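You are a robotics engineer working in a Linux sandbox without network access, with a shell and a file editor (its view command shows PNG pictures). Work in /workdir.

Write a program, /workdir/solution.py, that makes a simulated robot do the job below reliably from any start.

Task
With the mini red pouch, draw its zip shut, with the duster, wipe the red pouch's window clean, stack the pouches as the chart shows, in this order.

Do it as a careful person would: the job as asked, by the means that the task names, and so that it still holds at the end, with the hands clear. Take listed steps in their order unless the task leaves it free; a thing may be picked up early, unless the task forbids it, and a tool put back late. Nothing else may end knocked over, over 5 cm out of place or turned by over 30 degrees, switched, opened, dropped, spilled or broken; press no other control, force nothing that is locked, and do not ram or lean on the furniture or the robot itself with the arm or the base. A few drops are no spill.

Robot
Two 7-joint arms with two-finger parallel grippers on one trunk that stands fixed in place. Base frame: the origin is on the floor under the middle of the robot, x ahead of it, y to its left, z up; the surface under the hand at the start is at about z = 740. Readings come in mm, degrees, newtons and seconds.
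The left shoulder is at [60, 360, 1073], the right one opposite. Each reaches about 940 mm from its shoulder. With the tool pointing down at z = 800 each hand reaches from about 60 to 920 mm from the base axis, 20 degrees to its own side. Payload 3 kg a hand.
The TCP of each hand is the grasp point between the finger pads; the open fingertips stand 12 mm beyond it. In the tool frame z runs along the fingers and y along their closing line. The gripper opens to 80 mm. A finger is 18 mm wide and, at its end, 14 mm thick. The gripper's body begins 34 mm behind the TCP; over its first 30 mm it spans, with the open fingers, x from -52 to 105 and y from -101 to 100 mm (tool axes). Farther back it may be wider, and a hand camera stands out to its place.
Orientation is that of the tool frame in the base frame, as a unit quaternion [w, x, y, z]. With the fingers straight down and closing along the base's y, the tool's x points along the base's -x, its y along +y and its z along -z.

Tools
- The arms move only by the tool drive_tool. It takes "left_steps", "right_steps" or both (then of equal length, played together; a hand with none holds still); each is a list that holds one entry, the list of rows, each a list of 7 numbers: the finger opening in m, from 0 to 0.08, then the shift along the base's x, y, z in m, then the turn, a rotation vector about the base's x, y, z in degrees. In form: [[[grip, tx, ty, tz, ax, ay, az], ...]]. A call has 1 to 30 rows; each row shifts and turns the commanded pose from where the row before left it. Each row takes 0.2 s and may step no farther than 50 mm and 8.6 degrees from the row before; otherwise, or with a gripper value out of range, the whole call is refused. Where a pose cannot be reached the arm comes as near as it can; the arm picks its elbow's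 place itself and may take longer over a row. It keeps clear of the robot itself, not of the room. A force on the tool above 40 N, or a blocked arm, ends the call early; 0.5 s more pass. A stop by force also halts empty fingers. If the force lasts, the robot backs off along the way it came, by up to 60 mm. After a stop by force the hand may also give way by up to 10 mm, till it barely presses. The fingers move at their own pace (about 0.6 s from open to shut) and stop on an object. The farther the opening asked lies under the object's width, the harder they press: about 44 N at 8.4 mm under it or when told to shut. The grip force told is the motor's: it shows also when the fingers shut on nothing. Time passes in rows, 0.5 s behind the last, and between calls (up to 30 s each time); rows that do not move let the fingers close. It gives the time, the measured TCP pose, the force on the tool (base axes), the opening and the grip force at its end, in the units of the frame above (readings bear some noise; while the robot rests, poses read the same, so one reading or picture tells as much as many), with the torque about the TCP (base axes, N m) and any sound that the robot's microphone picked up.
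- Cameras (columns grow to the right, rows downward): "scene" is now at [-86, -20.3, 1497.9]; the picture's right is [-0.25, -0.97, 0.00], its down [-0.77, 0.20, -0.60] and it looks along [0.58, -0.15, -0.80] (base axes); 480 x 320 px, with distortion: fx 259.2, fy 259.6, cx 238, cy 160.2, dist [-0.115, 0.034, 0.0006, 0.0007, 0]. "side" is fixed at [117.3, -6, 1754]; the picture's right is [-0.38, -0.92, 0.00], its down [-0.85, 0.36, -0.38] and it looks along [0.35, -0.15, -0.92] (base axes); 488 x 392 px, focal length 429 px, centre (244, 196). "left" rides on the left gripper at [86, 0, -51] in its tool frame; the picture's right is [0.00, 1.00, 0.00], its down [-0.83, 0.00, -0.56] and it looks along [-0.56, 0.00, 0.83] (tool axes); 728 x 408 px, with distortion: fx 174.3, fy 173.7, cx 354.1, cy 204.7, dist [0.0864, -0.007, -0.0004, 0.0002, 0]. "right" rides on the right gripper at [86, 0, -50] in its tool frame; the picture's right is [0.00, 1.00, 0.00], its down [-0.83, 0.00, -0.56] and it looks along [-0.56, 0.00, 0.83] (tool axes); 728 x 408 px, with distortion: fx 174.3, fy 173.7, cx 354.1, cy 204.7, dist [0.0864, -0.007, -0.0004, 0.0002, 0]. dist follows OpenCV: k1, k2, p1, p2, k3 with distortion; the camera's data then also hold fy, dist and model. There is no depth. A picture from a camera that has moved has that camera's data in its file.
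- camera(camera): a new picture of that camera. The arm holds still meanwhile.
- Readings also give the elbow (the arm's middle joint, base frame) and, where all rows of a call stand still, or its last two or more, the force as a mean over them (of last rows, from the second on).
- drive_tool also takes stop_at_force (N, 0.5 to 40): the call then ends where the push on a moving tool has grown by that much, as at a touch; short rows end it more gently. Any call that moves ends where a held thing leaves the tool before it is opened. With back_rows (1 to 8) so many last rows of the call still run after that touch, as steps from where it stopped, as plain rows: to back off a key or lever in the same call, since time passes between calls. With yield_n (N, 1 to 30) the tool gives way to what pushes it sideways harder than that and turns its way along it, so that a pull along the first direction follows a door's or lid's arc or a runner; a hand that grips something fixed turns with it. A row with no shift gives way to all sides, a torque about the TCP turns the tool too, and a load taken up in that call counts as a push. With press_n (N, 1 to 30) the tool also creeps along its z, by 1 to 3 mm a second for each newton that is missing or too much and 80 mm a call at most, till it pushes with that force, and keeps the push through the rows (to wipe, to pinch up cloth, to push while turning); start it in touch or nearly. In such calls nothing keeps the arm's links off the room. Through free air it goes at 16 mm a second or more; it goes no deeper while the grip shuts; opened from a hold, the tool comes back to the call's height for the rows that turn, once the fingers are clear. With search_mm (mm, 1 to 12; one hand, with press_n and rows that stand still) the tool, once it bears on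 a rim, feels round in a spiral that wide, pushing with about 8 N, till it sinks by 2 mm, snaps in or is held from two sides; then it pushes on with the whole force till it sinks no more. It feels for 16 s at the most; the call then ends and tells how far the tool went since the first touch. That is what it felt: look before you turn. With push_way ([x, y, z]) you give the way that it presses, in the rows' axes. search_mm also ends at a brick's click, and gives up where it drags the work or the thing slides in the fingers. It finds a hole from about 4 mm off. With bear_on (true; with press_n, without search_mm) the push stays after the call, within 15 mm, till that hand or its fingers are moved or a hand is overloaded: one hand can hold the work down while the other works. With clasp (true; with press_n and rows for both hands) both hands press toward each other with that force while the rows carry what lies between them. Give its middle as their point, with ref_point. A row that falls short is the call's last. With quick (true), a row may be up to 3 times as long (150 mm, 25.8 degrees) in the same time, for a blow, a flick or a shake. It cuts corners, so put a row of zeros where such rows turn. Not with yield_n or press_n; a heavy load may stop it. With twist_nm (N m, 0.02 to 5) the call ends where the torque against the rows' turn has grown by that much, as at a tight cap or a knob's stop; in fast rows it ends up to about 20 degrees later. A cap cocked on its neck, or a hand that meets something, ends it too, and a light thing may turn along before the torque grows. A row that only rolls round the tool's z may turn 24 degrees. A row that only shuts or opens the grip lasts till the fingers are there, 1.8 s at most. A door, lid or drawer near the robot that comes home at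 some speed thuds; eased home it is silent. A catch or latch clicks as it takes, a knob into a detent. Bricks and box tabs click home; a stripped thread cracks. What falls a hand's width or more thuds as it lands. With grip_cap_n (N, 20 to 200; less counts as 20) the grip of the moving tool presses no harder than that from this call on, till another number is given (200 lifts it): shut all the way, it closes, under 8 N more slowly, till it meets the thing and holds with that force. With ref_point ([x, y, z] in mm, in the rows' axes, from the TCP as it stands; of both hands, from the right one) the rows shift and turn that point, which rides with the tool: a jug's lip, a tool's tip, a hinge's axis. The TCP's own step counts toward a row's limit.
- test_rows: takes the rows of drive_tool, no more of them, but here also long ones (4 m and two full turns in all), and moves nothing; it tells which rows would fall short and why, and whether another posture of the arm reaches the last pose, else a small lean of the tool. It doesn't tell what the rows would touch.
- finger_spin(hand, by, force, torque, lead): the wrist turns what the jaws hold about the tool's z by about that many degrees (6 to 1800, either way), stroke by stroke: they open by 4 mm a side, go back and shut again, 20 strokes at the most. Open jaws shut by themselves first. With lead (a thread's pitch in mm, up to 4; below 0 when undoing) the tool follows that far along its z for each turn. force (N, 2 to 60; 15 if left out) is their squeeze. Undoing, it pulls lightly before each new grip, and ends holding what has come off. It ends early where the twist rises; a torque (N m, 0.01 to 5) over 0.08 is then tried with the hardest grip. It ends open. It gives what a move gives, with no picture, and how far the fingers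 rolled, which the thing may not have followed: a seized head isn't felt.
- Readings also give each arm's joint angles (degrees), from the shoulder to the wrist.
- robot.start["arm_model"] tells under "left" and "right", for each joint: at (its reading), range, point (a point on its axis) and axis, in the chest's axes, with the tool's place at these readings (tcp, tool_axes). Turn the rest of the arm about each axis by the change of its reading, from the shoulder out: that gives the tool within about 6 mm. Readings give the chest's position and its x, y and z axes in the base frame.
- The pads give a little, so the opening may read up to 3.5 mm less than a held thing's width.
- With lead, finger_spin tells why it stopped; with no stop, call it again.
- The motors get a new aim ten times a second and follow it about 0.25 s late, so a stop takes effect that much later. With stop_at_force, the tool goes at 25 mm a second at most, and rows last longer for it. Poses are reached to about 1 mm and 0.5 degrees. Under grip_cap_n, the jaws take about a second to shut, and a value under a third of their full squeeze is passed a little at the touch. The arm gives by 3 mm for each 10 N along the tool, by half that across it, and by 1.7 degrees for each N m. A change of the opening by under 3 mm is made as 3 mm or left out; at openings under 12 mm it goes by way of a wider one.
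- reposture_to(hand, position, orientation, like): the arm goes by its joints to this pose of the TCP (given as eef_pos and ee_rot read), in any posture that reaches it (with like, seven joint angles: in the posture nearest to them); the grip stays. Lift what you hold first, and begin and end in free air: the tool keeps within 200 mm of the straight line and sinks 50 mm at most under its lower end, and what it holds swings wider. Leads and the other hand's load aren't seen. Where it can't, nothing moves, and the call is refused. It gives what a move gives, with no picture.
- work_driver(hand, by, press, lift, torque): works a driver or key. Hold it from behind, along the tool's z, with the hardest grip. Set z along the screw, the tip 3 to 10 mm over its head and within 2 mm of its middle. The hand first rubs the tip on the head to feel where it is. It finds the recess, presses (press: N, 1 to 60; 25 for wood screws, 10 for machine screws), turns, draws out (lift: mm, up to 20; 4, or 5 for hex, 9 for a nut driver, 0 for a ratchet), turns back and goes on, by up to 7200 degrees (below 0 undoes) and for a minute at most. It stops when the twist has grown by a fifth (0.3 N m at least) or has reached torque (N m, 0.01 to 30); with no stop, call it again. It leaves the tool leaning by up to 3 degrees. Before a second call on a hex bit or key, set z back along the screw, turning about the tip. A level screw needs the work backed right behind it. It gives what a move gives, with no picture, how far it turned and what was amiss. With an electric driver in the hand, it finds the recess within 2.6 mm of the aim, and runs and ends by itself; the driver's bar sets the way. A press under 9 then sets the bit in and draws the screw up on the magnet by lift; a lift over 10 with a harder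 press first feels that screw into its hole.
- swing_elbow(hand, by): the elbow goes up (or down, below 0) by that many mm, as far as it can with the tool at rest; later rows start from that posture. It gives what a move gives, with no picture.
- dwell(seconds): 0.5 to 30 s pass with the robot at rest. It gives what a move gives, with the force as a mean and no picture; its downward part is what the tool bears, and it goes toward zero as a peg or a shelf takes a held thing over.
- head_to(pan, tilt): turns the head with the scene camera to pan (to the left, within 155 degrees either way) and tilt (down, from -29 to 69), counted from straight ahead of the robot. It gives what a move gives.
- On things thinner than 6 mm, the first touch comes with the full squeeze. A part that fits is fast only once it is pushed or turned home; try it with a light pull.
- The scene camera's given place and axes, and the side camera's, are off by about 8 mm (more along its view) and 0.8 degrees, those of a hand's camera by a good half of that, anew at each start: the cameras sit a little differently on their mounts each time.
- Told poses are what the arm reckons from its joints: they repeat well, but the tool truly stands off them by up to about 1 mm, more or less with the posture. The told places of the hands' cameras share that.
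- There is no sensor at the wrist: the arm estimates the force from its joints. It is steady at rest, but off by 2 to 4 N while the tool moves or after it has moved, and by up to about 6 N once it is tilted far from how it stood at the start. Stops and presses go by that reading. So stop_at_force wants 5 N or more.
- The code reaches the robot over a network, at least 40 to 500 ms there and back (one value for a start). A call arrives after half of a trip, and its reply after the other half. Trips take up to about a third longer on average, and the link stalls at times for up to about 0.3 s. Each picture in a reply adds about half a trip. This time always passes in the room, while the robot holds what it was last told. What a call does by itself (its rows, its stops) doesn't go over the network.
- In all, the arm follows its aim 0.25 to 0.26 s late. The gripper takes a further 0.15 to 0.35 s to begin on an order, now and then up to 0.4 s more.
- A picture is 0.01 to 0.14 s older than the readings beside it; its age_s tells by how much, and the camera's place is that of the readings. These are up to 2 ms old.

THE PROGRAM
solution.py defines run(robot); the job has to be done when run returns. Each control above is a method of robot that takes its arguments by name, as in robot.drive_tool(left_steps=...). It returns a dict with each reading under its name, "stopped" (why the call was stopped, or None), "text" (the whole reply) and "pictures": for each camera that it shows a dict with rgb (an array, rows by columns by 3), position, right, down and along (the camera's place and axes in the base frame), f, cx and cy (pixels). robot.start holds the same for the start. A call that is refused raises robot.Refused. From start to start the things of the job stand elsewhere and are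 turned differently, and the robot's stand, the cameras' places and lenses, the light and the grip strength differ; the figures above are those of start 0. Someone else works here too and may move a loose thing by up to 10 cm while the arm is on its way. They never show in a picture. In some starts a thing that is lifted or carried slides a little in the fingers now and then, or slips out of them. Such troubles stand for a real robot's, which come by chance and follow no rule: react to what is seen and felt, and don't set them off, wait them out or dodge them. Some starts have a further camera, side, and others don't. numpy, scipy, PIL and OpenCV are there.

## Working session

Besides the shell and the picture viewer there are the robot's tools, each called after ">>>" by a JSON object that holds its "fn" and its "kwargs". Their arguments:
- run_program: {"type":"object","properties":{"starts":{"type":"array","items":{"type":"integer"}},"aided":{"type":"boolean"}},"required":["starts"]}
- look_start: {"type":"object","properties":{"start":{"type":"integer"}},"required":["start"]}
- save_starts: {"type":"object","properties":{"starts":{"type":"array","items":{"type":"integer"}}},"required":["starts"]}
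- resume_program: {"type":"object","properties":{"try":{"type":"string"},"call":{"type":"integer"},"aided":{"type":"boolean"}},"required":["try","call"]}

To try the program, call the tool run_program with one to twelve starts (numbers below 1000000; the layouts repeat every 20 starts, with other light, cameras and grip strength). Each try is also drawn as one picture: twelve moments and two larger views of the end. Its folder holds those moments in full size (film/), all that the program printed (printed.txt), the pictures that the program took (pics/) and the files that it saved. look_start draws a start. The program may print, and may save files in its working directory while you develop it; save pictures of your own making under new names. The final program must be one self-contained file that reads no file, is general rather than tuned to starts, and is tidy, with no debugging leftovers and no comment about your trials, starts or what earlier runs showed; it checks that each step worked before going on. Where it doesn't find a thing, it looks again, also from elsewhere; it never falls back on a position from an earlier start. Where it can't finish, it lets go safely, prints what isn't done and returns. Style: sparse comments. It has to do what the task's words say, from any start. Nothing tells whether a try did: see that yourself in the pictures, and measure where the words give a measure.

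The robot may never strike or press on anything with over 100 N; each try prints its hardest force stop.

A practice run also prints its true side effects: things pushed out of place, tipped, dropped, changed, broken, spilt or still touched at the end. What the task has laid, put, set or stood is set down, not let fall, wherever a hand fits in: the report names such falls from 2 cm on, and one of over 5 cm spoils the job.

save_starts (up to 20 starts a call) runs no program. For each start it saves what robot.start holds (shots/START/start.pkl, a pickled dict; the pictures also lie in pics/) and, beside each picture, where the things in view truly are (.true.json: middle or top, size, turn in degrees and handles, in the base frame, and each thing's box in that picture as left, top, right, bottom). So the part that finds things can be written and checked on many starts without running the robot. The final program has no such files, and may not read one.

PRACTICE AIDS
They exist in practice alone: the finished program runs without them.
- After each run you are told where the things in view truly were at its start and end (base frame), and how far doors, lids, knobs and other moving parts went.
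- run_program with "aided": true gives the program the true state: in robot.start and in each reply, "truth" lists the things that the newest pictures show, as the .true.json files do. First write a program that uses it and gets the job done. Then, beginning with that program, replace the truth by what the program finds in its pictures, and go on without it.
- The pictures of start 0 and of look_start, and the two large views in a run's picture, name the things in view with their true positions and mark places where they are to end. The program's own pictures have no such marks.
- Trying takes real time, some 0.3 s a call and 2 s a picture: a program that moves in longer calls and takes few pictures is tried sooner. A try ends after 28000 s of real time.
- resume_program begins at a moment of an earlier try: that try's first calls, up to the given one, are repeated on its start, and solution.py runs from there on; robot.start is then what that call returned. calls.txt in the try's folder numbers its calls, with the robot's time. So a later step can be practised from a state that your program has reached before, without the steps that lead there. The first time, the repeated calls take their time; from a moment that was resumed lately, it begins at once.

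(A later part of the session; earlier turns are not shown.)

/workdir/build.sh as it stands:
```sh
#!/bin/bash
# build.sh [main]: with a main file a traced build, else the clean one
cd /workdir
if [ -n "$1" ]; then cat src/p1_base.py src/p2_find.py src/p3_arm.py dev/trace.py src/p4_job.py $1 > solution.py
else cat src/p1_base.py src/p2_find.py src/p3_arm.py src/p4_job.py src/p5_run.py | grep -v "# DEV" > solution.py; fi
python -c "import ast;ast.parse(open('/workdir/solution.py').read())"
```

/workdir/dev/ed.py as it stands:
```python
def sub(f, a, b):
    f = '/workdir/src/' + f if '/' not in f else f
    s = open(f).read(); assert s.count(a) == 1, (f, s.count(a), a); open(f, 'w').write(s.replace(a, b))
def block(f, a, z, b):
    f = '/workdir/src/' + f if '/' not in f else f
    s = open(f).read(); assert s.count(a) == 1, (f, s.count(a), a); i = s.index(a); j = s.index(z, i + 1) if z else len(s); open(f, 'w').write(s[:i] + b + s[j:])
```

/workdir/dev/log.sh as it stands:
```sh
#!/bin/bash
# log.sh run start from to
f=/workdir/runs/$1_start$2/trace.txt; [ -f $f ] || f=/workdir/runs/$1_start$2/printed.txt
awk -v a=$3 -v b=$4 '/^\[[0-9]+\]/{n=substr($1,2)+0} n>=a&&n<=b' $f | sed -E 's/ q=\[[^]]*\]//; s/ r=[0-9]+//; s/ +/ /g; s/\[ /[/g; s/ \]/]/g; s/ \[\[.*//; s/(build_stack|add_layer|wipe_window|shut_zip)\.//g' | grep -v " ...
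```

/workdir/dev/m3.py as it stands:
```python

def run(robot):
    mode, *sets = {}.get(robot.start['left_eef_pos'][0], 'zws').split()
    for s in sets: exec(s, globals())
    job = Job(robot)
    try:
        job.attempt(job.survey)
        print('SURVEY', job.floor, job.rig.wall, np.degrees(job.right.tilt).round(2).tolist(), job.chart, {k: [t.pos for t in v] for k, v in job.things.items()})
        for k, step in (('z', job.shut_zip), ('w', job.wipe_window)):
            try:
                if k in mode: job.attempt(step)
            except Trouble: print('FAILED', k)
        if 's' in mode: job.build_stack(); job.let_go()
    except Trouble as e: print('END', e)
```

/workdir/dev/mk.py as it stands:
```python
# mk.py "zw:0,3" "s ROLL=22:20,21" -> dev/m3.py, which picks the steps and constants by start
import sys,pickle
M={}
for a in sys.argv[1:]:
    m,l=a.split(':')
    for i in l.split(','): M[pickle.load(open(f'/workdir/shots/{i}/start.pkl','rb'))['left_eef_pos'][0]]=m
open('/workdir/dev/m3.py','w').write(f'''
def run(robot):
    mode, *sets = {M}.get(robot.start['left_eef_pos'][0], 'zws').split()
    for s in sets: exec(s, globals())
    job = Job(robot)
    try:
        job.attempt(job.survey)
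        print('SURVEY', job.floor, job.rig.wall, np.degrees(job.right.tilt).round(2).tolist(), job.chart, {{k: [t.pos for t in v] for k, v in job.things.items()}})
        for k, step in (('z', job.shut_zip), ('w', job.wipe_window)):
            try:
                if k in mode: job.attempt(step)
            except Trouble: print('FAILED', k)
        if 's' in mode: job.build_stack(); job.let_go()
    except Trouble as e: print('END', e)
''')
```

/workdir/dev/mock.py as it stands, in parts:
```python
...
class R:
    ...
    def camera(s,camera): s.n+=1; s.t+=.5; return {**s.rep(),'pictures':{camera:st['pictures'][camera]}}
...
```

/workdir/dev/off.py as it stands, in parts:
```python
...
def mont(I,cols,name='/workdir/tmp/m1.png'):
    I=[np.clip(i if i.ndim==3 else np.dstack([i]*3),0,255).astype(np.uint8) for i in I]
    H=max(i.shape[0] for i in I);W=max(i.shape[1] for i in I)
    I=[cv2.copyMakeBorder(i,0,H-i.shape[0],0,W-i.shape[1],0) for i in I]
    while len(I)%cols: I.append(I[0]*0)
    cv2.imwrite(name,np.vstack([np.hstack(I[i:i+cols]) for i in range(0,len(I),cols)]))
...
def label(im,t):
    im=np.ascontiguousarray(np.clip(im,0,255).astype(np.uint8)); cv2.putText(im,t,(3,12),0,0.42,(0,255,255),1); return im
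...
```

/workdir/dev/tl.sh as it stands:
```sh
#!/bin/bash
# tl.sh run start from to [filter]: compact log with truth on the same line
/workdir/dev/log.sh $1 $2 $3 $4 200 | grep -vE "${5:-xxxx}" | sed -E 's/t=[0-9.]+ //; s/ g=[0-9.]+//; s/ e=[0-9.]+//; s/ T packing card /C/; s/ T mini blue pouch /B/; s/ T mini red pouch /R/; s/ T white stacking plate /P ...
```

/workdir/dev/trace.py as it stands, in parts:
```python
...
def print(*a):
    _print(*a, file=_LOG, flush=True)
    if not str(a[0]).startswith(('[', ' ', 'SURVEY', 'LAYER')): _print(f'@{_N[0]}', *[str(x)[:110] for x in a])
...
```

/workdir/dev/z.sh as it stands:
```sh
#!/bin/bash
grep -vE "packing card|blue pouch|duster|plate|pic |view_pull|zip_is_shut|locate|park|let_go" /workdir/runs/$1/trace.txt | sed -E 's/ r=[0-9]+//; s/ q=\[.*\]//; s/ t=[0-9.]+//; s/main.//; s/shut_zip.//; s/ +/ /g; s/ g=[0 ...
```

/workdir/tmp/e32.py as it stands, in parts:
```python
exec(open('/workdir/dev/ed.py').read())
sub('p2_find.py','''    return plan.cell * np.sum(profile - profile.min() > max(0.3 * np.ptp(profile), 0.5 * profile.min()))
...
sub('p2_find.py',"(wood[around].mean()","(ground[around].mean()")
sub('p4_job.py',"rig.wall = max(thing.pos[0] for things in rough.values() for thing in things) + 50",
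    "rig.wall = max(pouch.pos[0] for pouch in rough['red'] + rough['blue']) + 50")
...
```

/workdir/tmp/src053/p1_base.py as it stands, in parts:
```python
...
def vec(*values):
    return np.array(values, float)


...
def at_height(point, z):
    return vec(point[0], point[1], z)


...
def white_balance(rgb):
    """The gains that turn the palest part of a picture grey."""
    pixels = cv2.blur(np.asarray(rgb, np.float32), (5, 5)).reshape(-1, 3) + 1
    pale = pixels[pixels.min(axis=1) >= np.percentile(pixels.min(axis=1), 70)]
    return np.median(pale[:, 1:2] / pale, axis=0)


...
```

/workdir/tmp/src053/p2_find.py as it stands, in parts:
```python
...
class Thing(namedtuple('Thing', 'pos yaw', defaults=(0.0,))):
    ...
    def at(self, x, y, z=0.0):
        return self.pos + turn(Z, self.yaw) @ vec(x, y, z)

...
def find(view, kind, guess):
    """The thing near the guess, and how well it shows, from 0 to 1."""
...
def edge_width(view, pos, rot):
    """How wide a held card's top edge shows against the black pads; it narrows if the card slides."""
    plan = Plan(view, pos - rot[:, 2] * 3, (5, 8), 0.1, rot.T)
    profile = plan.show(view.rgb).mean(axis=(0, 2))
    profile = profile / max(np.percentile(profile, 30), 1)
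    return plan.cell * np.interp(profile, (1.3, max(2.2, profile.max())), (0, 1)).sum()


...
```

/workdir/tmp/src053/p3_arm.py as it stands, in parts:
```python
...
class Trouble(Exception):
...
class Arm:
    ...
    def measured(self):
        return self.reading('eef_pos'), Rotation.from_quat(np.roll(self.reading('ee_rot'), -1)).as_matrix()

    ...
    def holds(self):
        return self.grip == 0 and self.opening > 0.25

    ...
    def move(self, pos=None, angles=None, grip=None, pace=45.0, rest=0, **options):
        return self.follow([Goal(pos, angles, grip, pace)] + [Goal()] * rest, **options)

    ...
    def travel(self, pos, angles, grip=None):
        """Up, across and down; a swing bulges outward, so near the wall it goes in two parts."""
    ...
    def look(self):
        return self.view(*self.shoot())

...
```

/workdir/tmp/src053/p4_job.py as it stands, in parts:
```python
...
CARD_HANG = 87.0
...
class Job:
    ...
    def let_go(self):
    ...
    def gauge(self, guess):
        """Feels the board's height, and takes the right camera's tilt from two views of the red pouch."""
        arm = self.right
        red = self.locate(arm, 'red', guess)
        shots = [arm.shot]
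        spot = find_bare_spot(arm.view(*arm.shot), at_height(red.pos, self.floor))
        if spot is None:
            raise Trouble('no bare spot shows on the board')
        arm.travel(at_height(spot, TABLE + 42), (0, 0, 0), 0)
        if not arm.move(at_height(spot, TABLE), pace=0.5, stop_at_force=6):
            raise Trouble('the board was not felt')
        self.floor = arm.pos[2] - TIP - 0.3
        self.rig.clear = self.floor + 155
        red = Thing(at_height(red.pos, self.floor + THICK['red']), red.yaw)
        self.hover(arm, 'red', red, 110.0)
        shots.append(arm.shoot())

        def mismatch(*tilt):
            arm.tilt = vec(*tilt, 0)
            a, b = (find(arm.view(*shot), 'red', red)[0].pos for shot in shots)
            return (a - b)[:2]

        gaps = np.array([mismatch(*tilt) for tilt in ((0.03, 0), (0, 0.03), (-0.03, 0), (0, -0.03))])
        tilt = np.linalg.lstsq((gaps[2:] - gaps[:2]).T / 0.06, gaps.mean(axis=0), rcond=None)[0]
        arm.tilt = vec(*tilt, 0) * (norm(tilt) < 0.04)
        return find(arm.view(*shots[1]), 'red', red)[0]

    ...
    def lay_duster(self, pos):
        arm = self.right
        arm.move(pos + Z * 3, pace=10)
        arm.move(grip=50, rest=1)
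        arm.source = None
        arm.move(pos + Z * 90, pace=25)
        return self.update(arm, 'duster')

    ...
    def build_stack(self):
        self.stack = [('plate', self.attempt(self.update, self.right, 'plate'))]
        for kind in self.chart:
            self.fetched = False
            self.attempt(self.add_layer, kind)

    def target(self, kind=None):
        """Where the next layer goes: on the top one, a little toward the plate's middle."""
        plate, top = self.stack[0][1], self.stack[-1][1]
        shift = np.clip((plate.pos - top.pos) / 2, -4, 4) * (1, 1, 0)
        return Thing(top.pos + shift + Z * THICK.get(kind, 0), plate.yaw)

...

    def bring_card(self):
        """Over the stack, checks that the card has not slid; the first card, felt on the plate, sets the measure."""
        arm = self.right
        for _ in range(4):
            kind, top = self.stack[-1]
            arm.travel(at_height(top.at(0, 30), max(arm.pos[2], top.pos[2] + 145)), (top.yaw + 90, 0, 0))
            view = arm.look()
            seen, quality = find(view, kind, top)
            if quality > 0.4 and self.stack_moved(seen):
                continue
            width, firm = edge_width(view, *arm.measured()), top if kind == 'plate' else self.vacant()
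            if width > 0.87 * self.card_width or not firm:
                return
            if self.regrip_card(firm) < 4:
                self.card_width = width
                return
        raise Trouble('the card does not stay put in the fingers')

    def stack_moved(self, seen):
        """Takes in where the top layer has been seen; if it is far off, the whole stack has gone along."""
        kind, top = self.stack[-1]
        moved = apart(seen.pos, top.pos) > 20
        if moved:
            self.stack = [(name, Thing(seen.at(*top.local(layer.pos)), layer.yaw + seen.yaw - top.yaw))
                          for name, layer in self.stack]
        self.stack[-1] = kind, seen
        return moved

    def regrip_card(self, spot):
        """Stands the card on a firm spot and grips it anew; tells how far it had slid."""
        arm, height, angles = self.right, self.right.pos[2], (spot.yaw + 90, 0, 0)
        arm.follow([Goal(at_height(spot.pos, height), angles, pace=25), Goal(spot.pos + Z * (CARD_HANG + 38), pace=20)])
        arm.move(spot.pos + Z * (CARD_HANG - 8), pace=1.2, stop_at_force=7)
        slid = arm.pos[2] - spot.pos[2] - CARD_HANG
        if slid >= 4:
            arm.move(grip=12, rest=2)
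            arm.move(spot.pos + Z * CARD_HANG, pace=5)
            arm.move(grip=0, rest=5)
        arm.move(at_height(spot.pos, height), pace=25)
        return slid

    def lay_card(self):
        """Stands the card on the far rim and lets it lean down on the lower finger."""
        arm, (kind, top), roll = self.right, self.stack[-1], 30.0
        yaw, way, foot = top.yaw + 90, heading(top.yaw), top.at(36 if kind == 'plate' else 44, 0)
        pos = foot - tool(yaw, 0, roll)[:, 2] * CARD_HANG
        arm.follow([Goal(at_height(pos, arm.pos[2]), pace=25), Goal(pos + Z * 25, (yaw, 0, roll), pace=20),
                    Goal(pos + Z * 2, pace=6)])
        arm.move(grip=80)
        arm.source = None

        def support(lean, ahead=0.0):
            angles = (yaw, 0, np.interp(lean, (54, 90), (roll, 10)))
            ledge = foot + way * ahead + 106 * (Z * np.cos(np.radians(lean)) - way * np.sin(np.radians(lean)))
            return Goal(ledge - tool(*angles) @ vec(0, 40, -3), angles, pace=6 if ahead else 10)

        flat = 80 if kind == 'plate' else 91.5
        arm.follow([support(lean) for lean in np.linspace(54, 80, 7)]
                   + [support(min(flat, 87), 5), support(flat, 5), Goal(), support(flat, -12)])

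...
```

View /workdir/runs/053_start77/film.png

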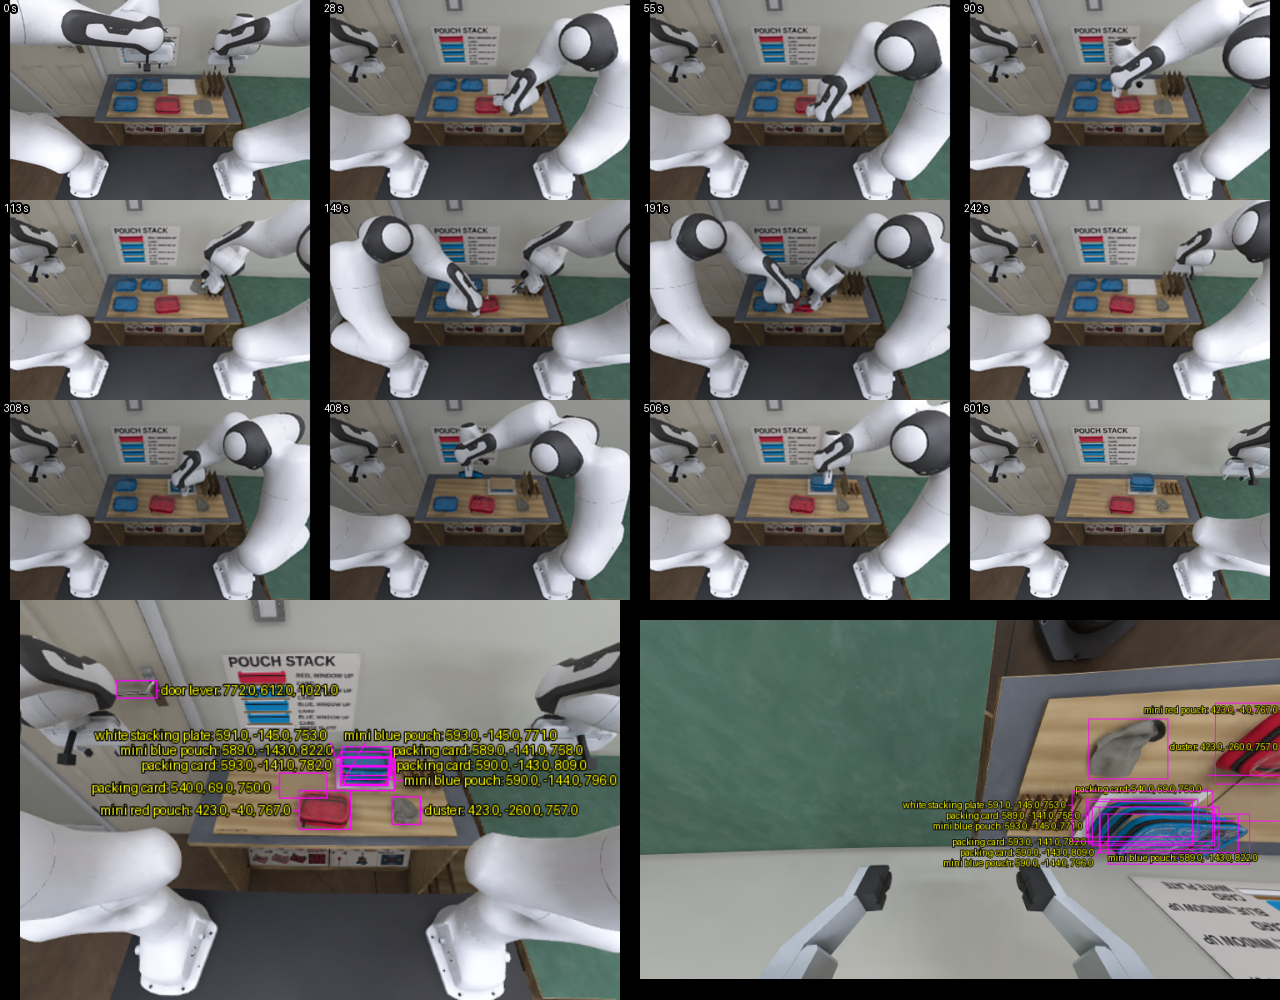

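```bash
cd /workdir && cat > tmp/e.py <<'E'
exec(open('dev/ed.py').read())
block('p4_job.py',"    def bring_card(self):","    def stack_moved(self",'''    def bring_card(self):
        """Over the stack, checks that the card has not slid; the first card, felt on the plate, sets the measure."""
        arm, regrips = self.right, 0
        for _ in range(4):
            kind, top = self.stack[-1]
            above = top.at(0, 30, 145)
            arm.travel(at_height(above, max(arm.pos[2], above[2])), (top.yaw + 90, 0, 0))
            arm.move(above, pace=25)
            view = arm.look()
            seen, quality = find(view, kind, top)
            if quality > 0.4 and self.stack_moved(seen):
                continue
            width = edge_width(view, *arm.measured())
            print('WIDTH', kind, round(quality, 2), round(width, 2), round(width / self.card_width, 2))  # DEV
            if kind == 'plate':
                self.card_width = width
                if self.regrip_card(-8):
                    continue
            elif width < 0.87 * self.card_width:
                self.regrip_card(np.interp(width / self.card_width, (0.55, 0.87), (20, 8)))
            return
        raise Trouble('the card does not stay put in the fingers')

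''')
sub('p4_job.py',"arm, regrips = self.right, 0","arm = self.right")
block('p4_job.py',"    def regrip_card(self, spot):","    def lay_card(self",'''    def regrip_card(self, least):
        """Stands a card that has slid by at least so much on the stack, and grips it anew if need be."""
        arm, level = self.right, self.stack[-1][1].pos + Z * CARD_HANG
        arm.move(level + Z * 38, pace=15)
        arm.move(level + Z * least, pace=1.2, stop_at_force=7)
        slid = arm.pos[2] - level[2] >= 4
        if slid:
            arm.move(grip=12, rest=2)
            arm.move(level, pace=5)
            arm.move(grip=0, rest=5)
            if not arm.holds():
                raise Trouble('the card has left the fingers')
        arm.move(level + Z * 25, pace=15)
        return slid

''')
E
python tmp/e.py
cat > tmp/b.py <<'E'
def main(job):
    global SLID
    SLID=30
    arm=job.right; rig=job.rig; rig.gains['left']=white_balance(rig.robot.camera(camera='left')['pictures']['left']['rgb'])*0+vec(0.68,1,1.3); rig.gains['right']=np.ones(3)
    job.build_stack(); job.let_go()
E
grep -n "build_stack" runs/048_start64/trace.txt | head -2;  grep -n "build_stack" runs/048_start63/trace.txt | head -2; grep -B6 -m1 "build_stack" runs/048_start64/trace.txt | cut -c1-100
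```

```text
210:[122] pic right build_stack.update.locate
215:[125] t=297.7 r=1003 build_stack.add_layer.take_card r [ 725.9 -451.9  888.7] a=[0 0 0] e=0.6 F=[-1.5  2.9  0.3] o=16.3 g=0.0 q=[ -3  34  -5  98   4  48 -10]
210:[122] pic right build_stack.update.locate
215:[125] t=272.1 r=923 build_stack.add_layer.take_card r [ 576.4 -515.   888.8] a=[0 0 0] e=0.6 F=[-0.3  0.4 -1. ] o=15.8 g=0.0 q=[-12  14  -4 130   2  36 -18]
[117] t=284.5 r=979 update.locate.rise r [ 569.6 -319.5  904.1] a=[0 0 0] e=0.7 F=[-1.2  1.5 -1.2] o
[118] t=286.0 r=981 update.locate.swing r [ 637.4 -317.2  891. ] a=[0 0 0] e=0.9 F=[-2.   1.4 -0.4] 
[119] t=287.6 r=983 lay_duster.update.locate r [ 637.4 -316.5  891.2] a=[0 0 0] e=0.7 F=[-1.5  0.8  
[120] pic right lay_duster.update.locate
    >> find duster [ 567.8 -321.8  752. ] yaw 0.0 q=0.82 (guess [ 582.6 -317.4  752. ] 0)
[121] t=290.8 r=989 update.locate.swing r [ 795.9 -193.7  926.2] a=[0 0 0] e=0.7 F=[-1.5  1.7  0.1] 
[122] pic right build_stack.update.locate
```

```bash
cd /workdir && python dev/mk.py "s SLID=30:61,63" "s SLID=14:65" "s SLID=24:69" && ./build.sh dev/m3.py && python dev/mock.py 0 2>&1 | grep -v 'body z' | tail -3
```

```text
@179 WIDTH blue 0.9 0.0 nan
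@205 WIDTH blue 0.9 0.0 nan
mock time 455.59999999998945 pictures 42
```

>>> {"fn": "run_program", "kwargs": {"starts": [61,63,65,69], "aided": true}}

```text
start 61: the program ran to its end; ended at 504 s after 223 calls; force stops 0; side effects: none; picture: runs/054_start61/film.png
truly, at the start (base frame, mm): mini red pouch middle [417.0, -92.0, 768.0]; duster middle [420.0, -320.0, 751.0], its own corners [[469.0, -372.0, 750.0], [470.0, -267.0, 750.0], [371.0, -268.0, 750.0], [370.0, -372.0, 750.0]], 100% lying open; packing card middle [575.0, -344.0, 804.0], turned 0.0 degrees; packing card middle [575.0, -380.0, 804.0], turned 0.0 degrees; packing card middle [575.0, -416.0, 804.0], turned 0.0 degrees; packing card middle [575.0, -452.0, 804.0], turned 0.0 degrees; mini blue pouch middle [430.0, 178.0, 761.0]; mini blue pouch middle [595.0, 203.0, 761.0]; mini blue pouch middle [595.0, 16.0, 761.0]; white stacking plate middle [646.0, -189.0, 753.0], turned 94.0 degrees; pouch batch board middle [505.0, -90.0, 755.0], turned -90.0 degrees
truly, at the end (base frame, mm): mini red pouch middle [643.0, -193.0, 853.0]; duster middle [420.0, -320.0, 751.0], its own corners [[469.0, -372.0, 750.0], [470.0, -267.0, 750.0], [371.0, -268.0, 750.0], [370.0, -372.0, 750.0]], 100% lying open; packing card middle [646.0, -190.0, 833.0], turned 94.0 degrees; packing card middle [649.0, -190.0, 783.0], turned 96.0 degrees; packing card middle [646.0, -189.0, 758.0], turned 94.0 degrees; packing card middle [636.0, -182.0, 808.0], turned 86.0 degrees; mini blue pouch middle [644.0, -191.0, 821.0]; mini blue pouch middle [649.0, -190.0, 796.0]; mini blue pouch middle [652.0, -193.0, 771.0]; white stacking plate middle [647.0, -189.0, 753.0], turned 94.0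 degrees; door lever middle [772.0, 562.0, 1021.0], turned to -0.0 degrees (shut 0.0, open 40.0); door middle [772.0, 850.0, 999.0], turned to 0.0 degrees (shut 0.0, open 100.0)
truly, parts that move: door turns from 0 (shut) to 100 (open) degrees: 0 at the start, 0 to 0 on the way, 0 at the end; door lever turns from 0 (shut) to 40 (open) degrees: -0 at the start, -0 to -0 on the way, -0 at the end
@36 WIDTH plate 0.52 2.41 0.0
@47 WIDTH plate 0.54 3.31 1.37
@94 WIDTH blue 0.82 1.08 0.33
@141 WIDTH blue 0.86 0.0 0.0
@188 WIDTH blue 0.74 0.0 0.0

start 63: the program ran to its end; ended at 419 s after 207 calls; force stops 0; side effects: none; picture: runs/054_start63/film.png
truly, at the start (base frame, mm): mini red pouch middle [417.0, -192.0, 768.0]; duster middle [420.0, -420.0, 751.0], its own corners [[469.0, -472.0, 750.0], [470.0, -367.0, 750.0], [371.0, -368.0, 750.0], [370.0, -472.0, 750.0]], 100% lying open; packing card middle [575.0, -444.0, 804.0], turned 0.0 degrees; packing card middle [575.0, -480.0, 804.0], turned 0.0 degrees; packing card middle [575.0, -516.0, 804.0], turned 0.0 degrees; packing card middle [575.0, -552.0, 804.0], turned 0.0 degrees; mini blue pouch middle [430.0, 78.0, 761.0]; mini blue pouch middle [595.0, 103.0, 761.0]; mini blue pouch middle [595.0, -84.0, 761.0]; white stacking plate middle [602.0, -316.0, 753.0], turned -164.0 degrees; pouch batch board middle [505.0, -190.0, 755.0], turned -90.0 degrees
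truly, at the end (base frame, mm): mini red pouch middle [594.0, -311.0, 855.0]; duster middle [420.0, -420.0, 751.0], its own corners [[469.0, -472.0, 750.0], [470.0, -367.0, 750.0], [371.0, -367.0, 750.0], [370.0, -472.0, 750.0]], 100% lying open; packing card middle [603.0, -321.0, 834.0], turned 10.0 degrees; packing card middle [599.0, -314.0, 808.0], turned 17.0 degrees; packing card middle [599.0, -317.0, 783.0], turned 17.0 degrees; packing card middle [599.0, -316.0, 758.0], turned 17.0 degrees; mini blue pouch middle [602.0, -321.0, 821.0]; mini blue pouch middle [596.0, -311.0, 796.0]; mini blue pouch middle [598.0, -316.0, 771.0]; white stacking plate middle [602.0, -316.0, 753.0], turned -164.0 degrees; door lever middle [772.0, 462.0, 1021.0], turned to -0.0 degrees (shut 0.0, open 40.0); door middle [772.0, 750.0, 999.0], turned to 0.0 degrees (shut 0.0, open 100.0)
truly, parts that move: door lever turns from 0 (shut) to 40 (open) degrees: -0 at the start, -0 to -0 on the way, -0 at the end; door turns from 0 (shut) to 100 (open) degrees: 0 at the start, 0 to 0 on the way, 0 at the end
@35 WIDTH plate 0.56 2.84 0.0
@45 WIDTH plate 0.51 4.79 1.68
@88 WIDTH blue 0.79 0.31 0.06
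@132 WIDTH blue 0.77 0.0 0.0
@174 WIDTH blue 0.88 0.0 0.0

start 65: the program ran to its end; ended at 497 s after 209 calls; force stops 0; side effects: none; picture: runs/054_start65/film.png
truly, at the start (base frame, mm): mini red pouch middle [467.0, -42.0, 768.0]; duster middle [470.0, -270.0, 751.0], its own corners [[519.0, -322.0, 750.0], [520.0, -218.0, 750.0], [421.0, -218.0, 750.0], [420.0, -322.0, 750.0]], 100% lying open; packing card middle [625.0, -294.0, 804.0], turned 0.0 degrees; packing card middle [625.0, -330.0, 804.0], turned 0.0 degrees; packing card middle [625.0, -366.0, 804.0], turned 0.0 degrees; packing card middle [625.0, -402.0, 804.0], turned 0.0 degrees; mini blue pouch middle [480.0, 228.0, 761.0]; mini blue pouch middle [645.0, 253.0, 761.0]; mini blue pouch middle [645.0, 66.0, 761.0]; white stacking plate middle [640.0, -145.0, 753.0], turned -90.0 degrees; pouch batch board middle [555.0, -40.0, 755.0], turned -90.0 degrees
truly, at the end (base frame, mm): mini red pouch middle [632.0, -149.0, 856.0]; duster middle [470.0, -270.0, 751.0], its own corners [[519.0, -322.0, 750.0], [520.0, -218.0, 750.0], [421.0, -218.0, 750.0], [420.0, -322.0, 750.0]], 100% lying open; packing card middle [640.0, -143.0, 835.0], turned 86.0 degrees; packing card middle [646.0, -146.0, 783.0], turned 91.0 degrees; packing card middle [645.0, -145.0, 758.0], turned 90.0 degrees; packing card middle [647.0, -146.0, 808.0], turned 91.0 degrees; mini blue pouch middle [647.0, -144.0, 822.0]; mini blue pouch middle [649.0, -149.0, 796.0]; mini blue pouch middle [654.0, -145.0, 771.0]; white stacking plate middle [641.0, -145.0, 753.0], turned -90.0 degrees; door lever middle [822.0, 611.0, 1021.0], turned to -0.0 degrees (shut 0.0, open 40.0)
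truly, parts that move: door lever turns from 0 (shut) to 40 (open) degrees: -0 at the start, -0 to -0 on the way, -0 at the end
@35 WIDTH plate 0.57 2.78 0.0
@79 WIDTH blue 0.93 2.47 0.89
@134 WIDTH blue 0.84 1.99 0.72
@176 WIDTH blue 0.83 1.05 0.38

start 69: the program ran to its end; ended at 492 s after 217 calls; force stops 0; side effects: none; picture: runs/054_start69/film.png
truly, at the start (base frame, mm): mini red pouch middle [567.0, -42.0, 768.0]; duster middle [570.0, -270.0, 751.0], its own corners [[619.0, -322.0, 750.0], [620.0, -217.0, 750.0], [521.0, -218.0, 750.0], [520.0, -322.0, 750.0]], 100% lying open; packing card middle [725.0, -293.0, 804.0], turned 0.0 degrees; packing card middle [725.0, -329.0, 804.0], turned 0.0 degrees; packing card middle [725.0, -365.0, 804.0], turned 0.0 degrees; packing card middle [725.0, -401.0, 804.0], turned 0.0 degrees; mini blue pouch middle [580.0, 228.0, 761.0]; mini blue pouch middle [745.0, 253.0, 761.0]; mini blue pouch middle [745.0, 66.0, 761.0]; white stacking plate middle [740.0, -145.0, 753.0], turned -90.0 degrees; pouch batch board middle [655.0, -40.0, 755.0], turned -90.0 degrees
truly, at the end (base frame, mm): mini red pouch middle [735.0, -151.0, 855.0]; duster middle [570.0, -270.0, 751.0], its own corners [[619.0, -322.0, 750.0], [620.0, -217.0, 750.0], [521.0, -217.0, 750.0], [520.0, -322.0, 750.0]], 100% lying open; packing card middle [735.0, -147.0, 835.0], turned 89.0 degrees; packing card middle [739.0, -142.0, 783.0], turned 89.0 degrees; packing card middle [738.0, -145.0, 758.0], turned 90.0 degrees; packing card middle [731.0, -141.0, 808.0], turned 88.0 degrees; mini blue pouch middle [735.0, -145.0, 821.0]; mini blue pouch middle [731.0, -146.0, 796.0]; mini blue pouch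 middle [741.0, -148.0, 771.0]; white stacking plate middle [740.0, -145.0, 753.0], turned -90.0 degrees
truly, parts that move: door lever turns from 0 (shut) to 40 (open) degrees: -0 at the start, -0 to -0 on the way, -0 at the end
@35 WIDTH plate 0.65 2.93 0.0
@45 WIDTH plate 0.5 3.97 1.35
@88 WIDTH blue 0.84 1.91 0.48
@147 WIDTH blue 0.83 0.64 0.16
@184 WIDTH blue 0.78 0.0 0.0
```

```bash
cd /workdir && for s in 61 63 65 69; do echo == $s; grep -E "^LAYER" runs/054_start$s/trace.txt | sed 's/LAYER //' | tr '\n' ';'; echo; done; dev/tl.sh 054 61 141 152 | sed -E 's/\[\[.*\]\]//; s/ q=\[[^]]*\]//; s/r=[0-9]+ //; s/add_layer.//' | cut -c1-170;  dev/tl.sh 054 61 188 198 | sed -E 's/\[\[.*\]\]//; s/ q=\[[^]]*\]//; s/r=[0-9]+ //; s/add_layer.//' | cut -c1-170; dev/tl.sh 054 69 88 99 | sed -E 's/\[\[.*\]\]//; s/ q=\[[^]]*\]//; s/r=[0-9]+ //; s/add_layer.//' | cut -c1-170
```

```text
== 61
card [-27.8  -1.4] 0.0;again [-1.5  0.5] 0.0;blue [ 1.8 -0.9] -0.8;card [-19.9   1.5] 0.2;again [-0.7  0.8] 0.0;blue [ 0.3 -0.4] -1.2;card [-20.7   1.5] -2.5;again [-0.2  2.3] 0.0;blue [-2. -1.] -0.5;card [-14.3  -1.3] 0.8;again [-0.8 -1.1] 0.2;red [-2.1  2. ] 1.2;
== 63
card [-23.5   1.9] 0.2;again [-0.6 -0.6] 0.0;blue [ 1.5 -3.2] -1.5;card [-15.5   2. ] -0.5;again [-0.5  2.1] 0.5;blue [-2.4 -1.6] -2.2;card [-18.4   0.4] -0.8;again [-0.9  1. ] 0.5;blue [-1.4 -3.2] -1.8;card [-18.9  -1.4] -0.8;again [-2.4 -0.1] 0.2;red [-2.1 -1.7] -1.2;
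== 65
card [ 9.2 -1.2] 0.0;again [ 1.9 -0.8] 0.0;blue [ 1.9 -0.8] -0.2;card [-12.2   0.1] -1.5;again [ 0.7 -0. ] -0.2;blue [ 1.5 -1.5] -1.8;card [-21.5  -4.8] -1.5;again [1.6 0.7] -0.2;blue [-1.9  0. ] 0.0;card [-16.4   1.6] -0.5;again [-0.  -0.1] 0.0;red [-4.3 -1.5] -1.8;
== 69
card [-24.5  -1.7] 0.5;again [0.7 0.8] 0.5;blue [ 2.3 -1.1] 0.0;card [-24.3   2. ] -3.2;again [1.5 3.9] 0.2;blue [1.1 0. ] 2.0;card [-5.1  6.1] -1.2;blue [-1.9 -0.4] 0.2;card [-19.6  -2.9] -0.2;again [-0.3 -4.6] -0.5;red [ 1.5 -1.5] 0.8;
 | >> find blue [646.7 -190.6 810.1] yaw 2.5 q=0.86 (guess [647.1 -190.2 810.1] 3) |WIDTH blue 0.86 0 0
[142] bring_card.regrip_card r [622.2 -190.9 935.] a=[93 0 0] o=1.3 |C[622,-192,881] 93 90 
[143] bring_card.regrip_card r [623.1 -190.6 917.2] a=[93 0 0] o=1.3 |B[646,-192,799] 814
[144] bring_card.regrip_card r [623. -190.7 917.2] a=[93 0 0] o=12.3 |C[621,-192,865] 93 87 
[145] bring_card.regrip_card r [623.3 -190.4 897.1] a=[93 0 0] o=12.3
[146] bring_card.regrip_card r [623.3 -190.4 897.2] a=[93 0 0] o=1.5 |C[623,-192,865] 93 90 
[147] bring_card.regrip_card r [622.4 -190.5 921.1] a=[93 0 0] o=1.5 |C[646,-189,784] 95 2  |C[622,-192,889] 93 90 
[148] lay_card r [647.7 -190.4 886.9] a=[92 0 30] o=1.5 |C[647,-189,785] 94 4  |C[664,-191,859] 93 60  |B[649,-193,800] 814
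[149] lay_card r [647.7 -190.6 887.1] a=[92 0 30] o=79.6 |C[647,-190,845] 93 37 
[150] lay_card r [613.1 -192.3 811.8] a=[92 0 10] o=79.6 |C[646,-189,782] 95 1  |C[625,-192,808] 93 4  |B[647,-190,795] 808
[151] locate.rise r [612.2 -192.3 904.3] a=[92 0 10] o=79.6 |C[626,-192,810] 92 1  |B[647,-190,797] 809
[152] locate.swing r [610.1 -192.2 937.2] a=[46 0 5] o=79.6
 | >> find blue [644.1 -190. 836.6] yaw 3.2 q=0.74 (guess [644.9 -190.3 836.6] 4) |WIDTH blue 0.74 0 0
[189] bring_card.regrip_card r [622.8 -190.4 961.6] a=[94 0 0] o=0.8 |C[623,-191,900] 94 90 
[190] bring_card.regrip_card r [622.9 -189.8 943.9] a=[94 0 0] o=0.8 |C[623,-190,882] 94 90  |C[649,-190,783] 96 0  |B[644,-190,820] 833
[191] bring_card.regrip_card r [622.6 -189.8 943.7] a=[94 0 0] o=11.8 |C[621,-193,886] 94 86 
[192] bring_card.regrip_card r [622.8 -189.8 923.4] a=[94 0 0] o=11.8
[193] bring_card.regrip_card r [622.9 -189.8 923.6] a=[94 0 0] o=1.5 |C[623,-193,886] 94 90 
[194] bring_card.regrip_card r [622.6 -190.1 949.] a=[94 0 0] o=1.5 |C[623,-193,911] 94 90 
[195] lay_card r [644.4 -189.2 914.4] a=[93 0 30] o=1.5 |C[663,-191,881] 95 60  |C[649,-190,783] 96 2  |C[637,-183,809] 86 3 
[196] lay_card r [644.3 -189.4 914.1] a=[93 0 30] o=80 |C[663,-191,881] 95 59 
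[197] lay_card r [609.9 -191.6 838.6] a=[93 0 10] o=80 |C[630,-191,833] 94 0  |C[634,-182,807] 86 1  |B[641,-191,820] 831
[198] locate.rise r [610.2 -191.8 906.2] a=[93 0 10] o=80 |C[631,-191,835] 94 1  |B[642,-192,822] 834
 | >> find blue [741.4 -146.8 783.7] yaw -1 q=0.84 (guess [741.8 -147.1 783.7] -0) |WIDTH blue 0.84 1.91 0.48
[89] bring_card.regrip_card r [741.6 -146.5 908.8] a=[90 0 0] o=1.6 |C[741,-147,865] 89 90 
[90] bring_card.regrip_card r [741.1 -146.3 890.1] a=[90 0 0] o=1.6 |C[741,-147,846] 89 90 
[91] bring_card.regrip_card r [741.2 -147. 890.1] a=[90 0 0] o=11.5 |C[739,-147,840] 89 88 
[92] bring_card.regrip_card r [741.1 -147.1 870.3] a=[90 0 0] o=11.5 |C[739,-147,840] 89 87 
[93] bring_card.regrip_card r [741.1 -147.1 870.5] a=[90 0 0] o=1.6 |C[741,-147,840] 89 90 
[94] bring_card.regrip_card r [740.6 -147. 894.9] a=[90 0 0] o=1.6
[95] lay_card r [741.5 -146.4 860.7] a=[89 0 30] o=1.6 |C[757,-147,834] 88 60 
[96] lay_card r [741.9 -146.5 860.8] a=[89 0 30] o=79.8 |C[741,-145,820] 88 37 
[97] lay_card r [707.6 -145.8 786.2] a=[89 0 10] o=80 |C[716,-143,783] 87 4  |B[741,-149,770] 783
[98] locate.rise r [706.7 -146.1 903.8] a=[89 0 10] o=79.8 |C[715,-144,784] 87 0 
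[99] locate.swing r [795.2 -149.8 946.] a=[0 0 0] o=79.8
```

```bash
cd /workdir && cat > tmp/e.py <<'E'
exec(open('dev/ed.py').read())
block('p4_job.py',"    def bring_card(self):","    def stack_moved(self",'''    def bring_card(self):
        """Over the stack, checks that the card has not slid; the first card, felt on the plate, sets the measure."""
        arm = self.right
        height = max(arm.pos[2], self.target().pos[2] + 145)
        for _ in range(4):
            kind, top = self.stack[-1]
            arm.travel(at_height(top.at(0, 30), height), (top.yaw + 90, 0, 0))
            view = arm.look()
            seen, quality = find(view, kind, top)
            if quality > 0.4 and self.stack_moved(seen):
                continue
            width = edge_width(view, *arm.measured())
            print('WIDTH', kind, round(quality, 2), round(width, 2), round(width / self.card_width, 2))  # DEV
            if kind == 'plate':
                self.card_width = width
                if self.regrip_card(-8, 0):
                    continue
            elif width < 0.87 * self.card_width:
                self.regrip_card(23 - 20 * width / self.card_width, 3)
            return
        raise Trouble('the card does not stay put in the fingers')

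''')
block('p4_job.py',"    def regrip_card(self, least):","    def lay_card(self",'''    def regrip_card(self, least, sag):
        """Stands a card that has slid at least so far on the stack; tells whether it needed a new grip."""
        arm, level = self.right, self.stack[-1][1].pos + Z * CARD_HANG
        arm.move(level + Z * 38, pace=15)
        arm.move(level + Z * least, pace=1.2, stop_at_force=7)
        slid = arm.pos[2] - level[2] >= 4
        if slid:
            arm.move(grip=12, rest=2)
            arm.move(level - Z * sag, pace=5)
            arm.move(grip=0, rest=5)
            if not arm.holds():
                raise Trouble('the card has left the fingers')
        arm.move(level + Z * 25, pace=15)
        return slid

''')
E
python tmp/e.py; cat > tmp/v.py <<'E'
exec(open('dev/off.py').read())
mont([label(cv2.imread(f'runs/053_start{s}/pics/{n:03d}_right.png'),f'{s} {n}') for s,n in ((71,75),(71,141),(71,156),(71,158),(71,160),(71,167))],2,'tmp/m2.png')
E
python tmp/v.py; sed -n 100,125p runs/053_start71/calls.txt | tr '\n' ';'
```

```text
100 247.6 s reposture_to;101 252.1 s reposture_to;102 253.4 s drive_tool;103 255.8 s drive_tool;104 258.8 s drive_tool;105 260.2 s drive_tool;106 261.8 s drive_tool;107 263.5 s reposture_to;108 266.4 s reposture_to;109 268.6 s drive_tool;110 268.9 s camera;111 272.2 s drive_tool;112 274.7 s drive_tool;113 276.8 s drive_tool;114 277.9 s reposture_to;115 279.2 s reposture_to;116 280.4 s drive_tool;117 282.7 s drive_tool;118 285.4 s drive_tool;119 287.1 s drive_tool;120 288.4 s drive_tool;121 289.9 s reposture_to;122 291.4 s drive_tool;123 291.8 s camera;124 294.4 s reposture_to;125 294.7 s camera;
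```

View /workdir/tmp/m2.png

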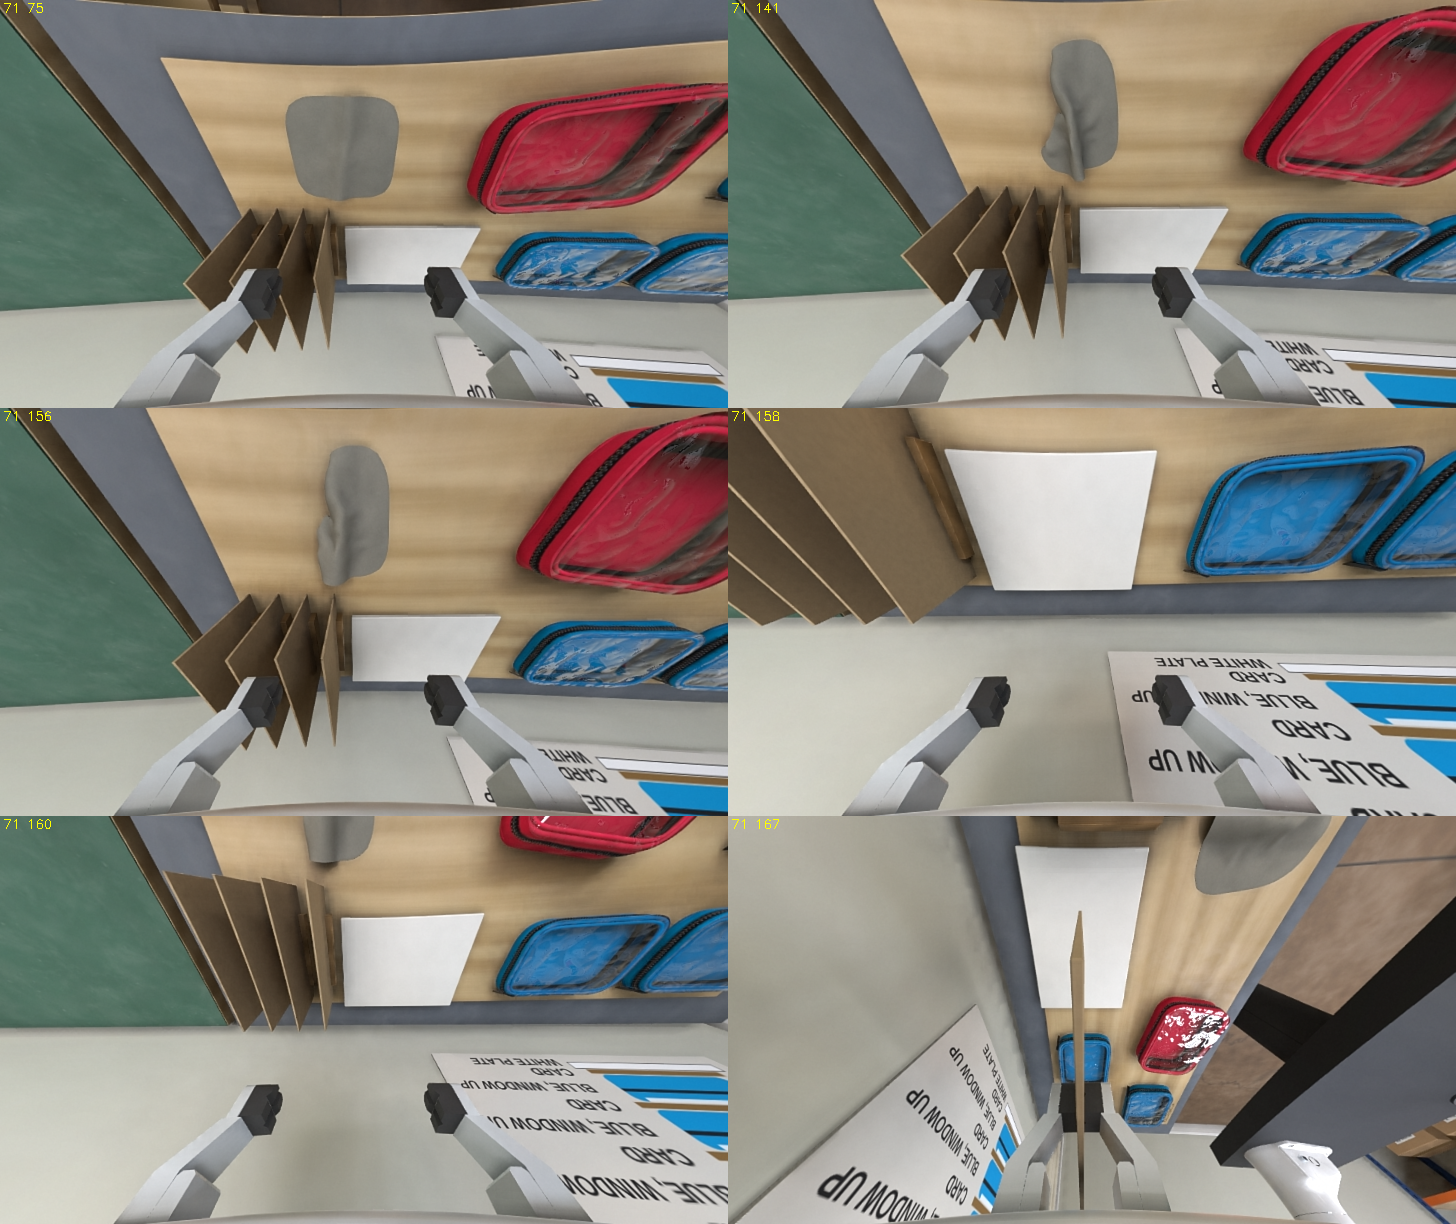

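```bash
cd /workdir && cat > tmp/e.py <<'E'
exec(open('dev/ed.py').read())
sub('p4_job.py',"        arm.move(pos + Z * 3, pace=10)\n","        arm.move(pos + Z * 4, pace=4, stop_at_force=8)\n")
E
python tmp/e.py; ./build.sh; python dev/mock.py 0 2>&1 | grep -v 'body z' | tail -3; awk 'length>120' solution.py; grep -c DEV solution.py; cp solution.py tmp/solution_055.py; rm -rf tmp/src055; cp -r src tmp/src055
```

```text
mock time 453.59999999998945 pictures 42
0
```

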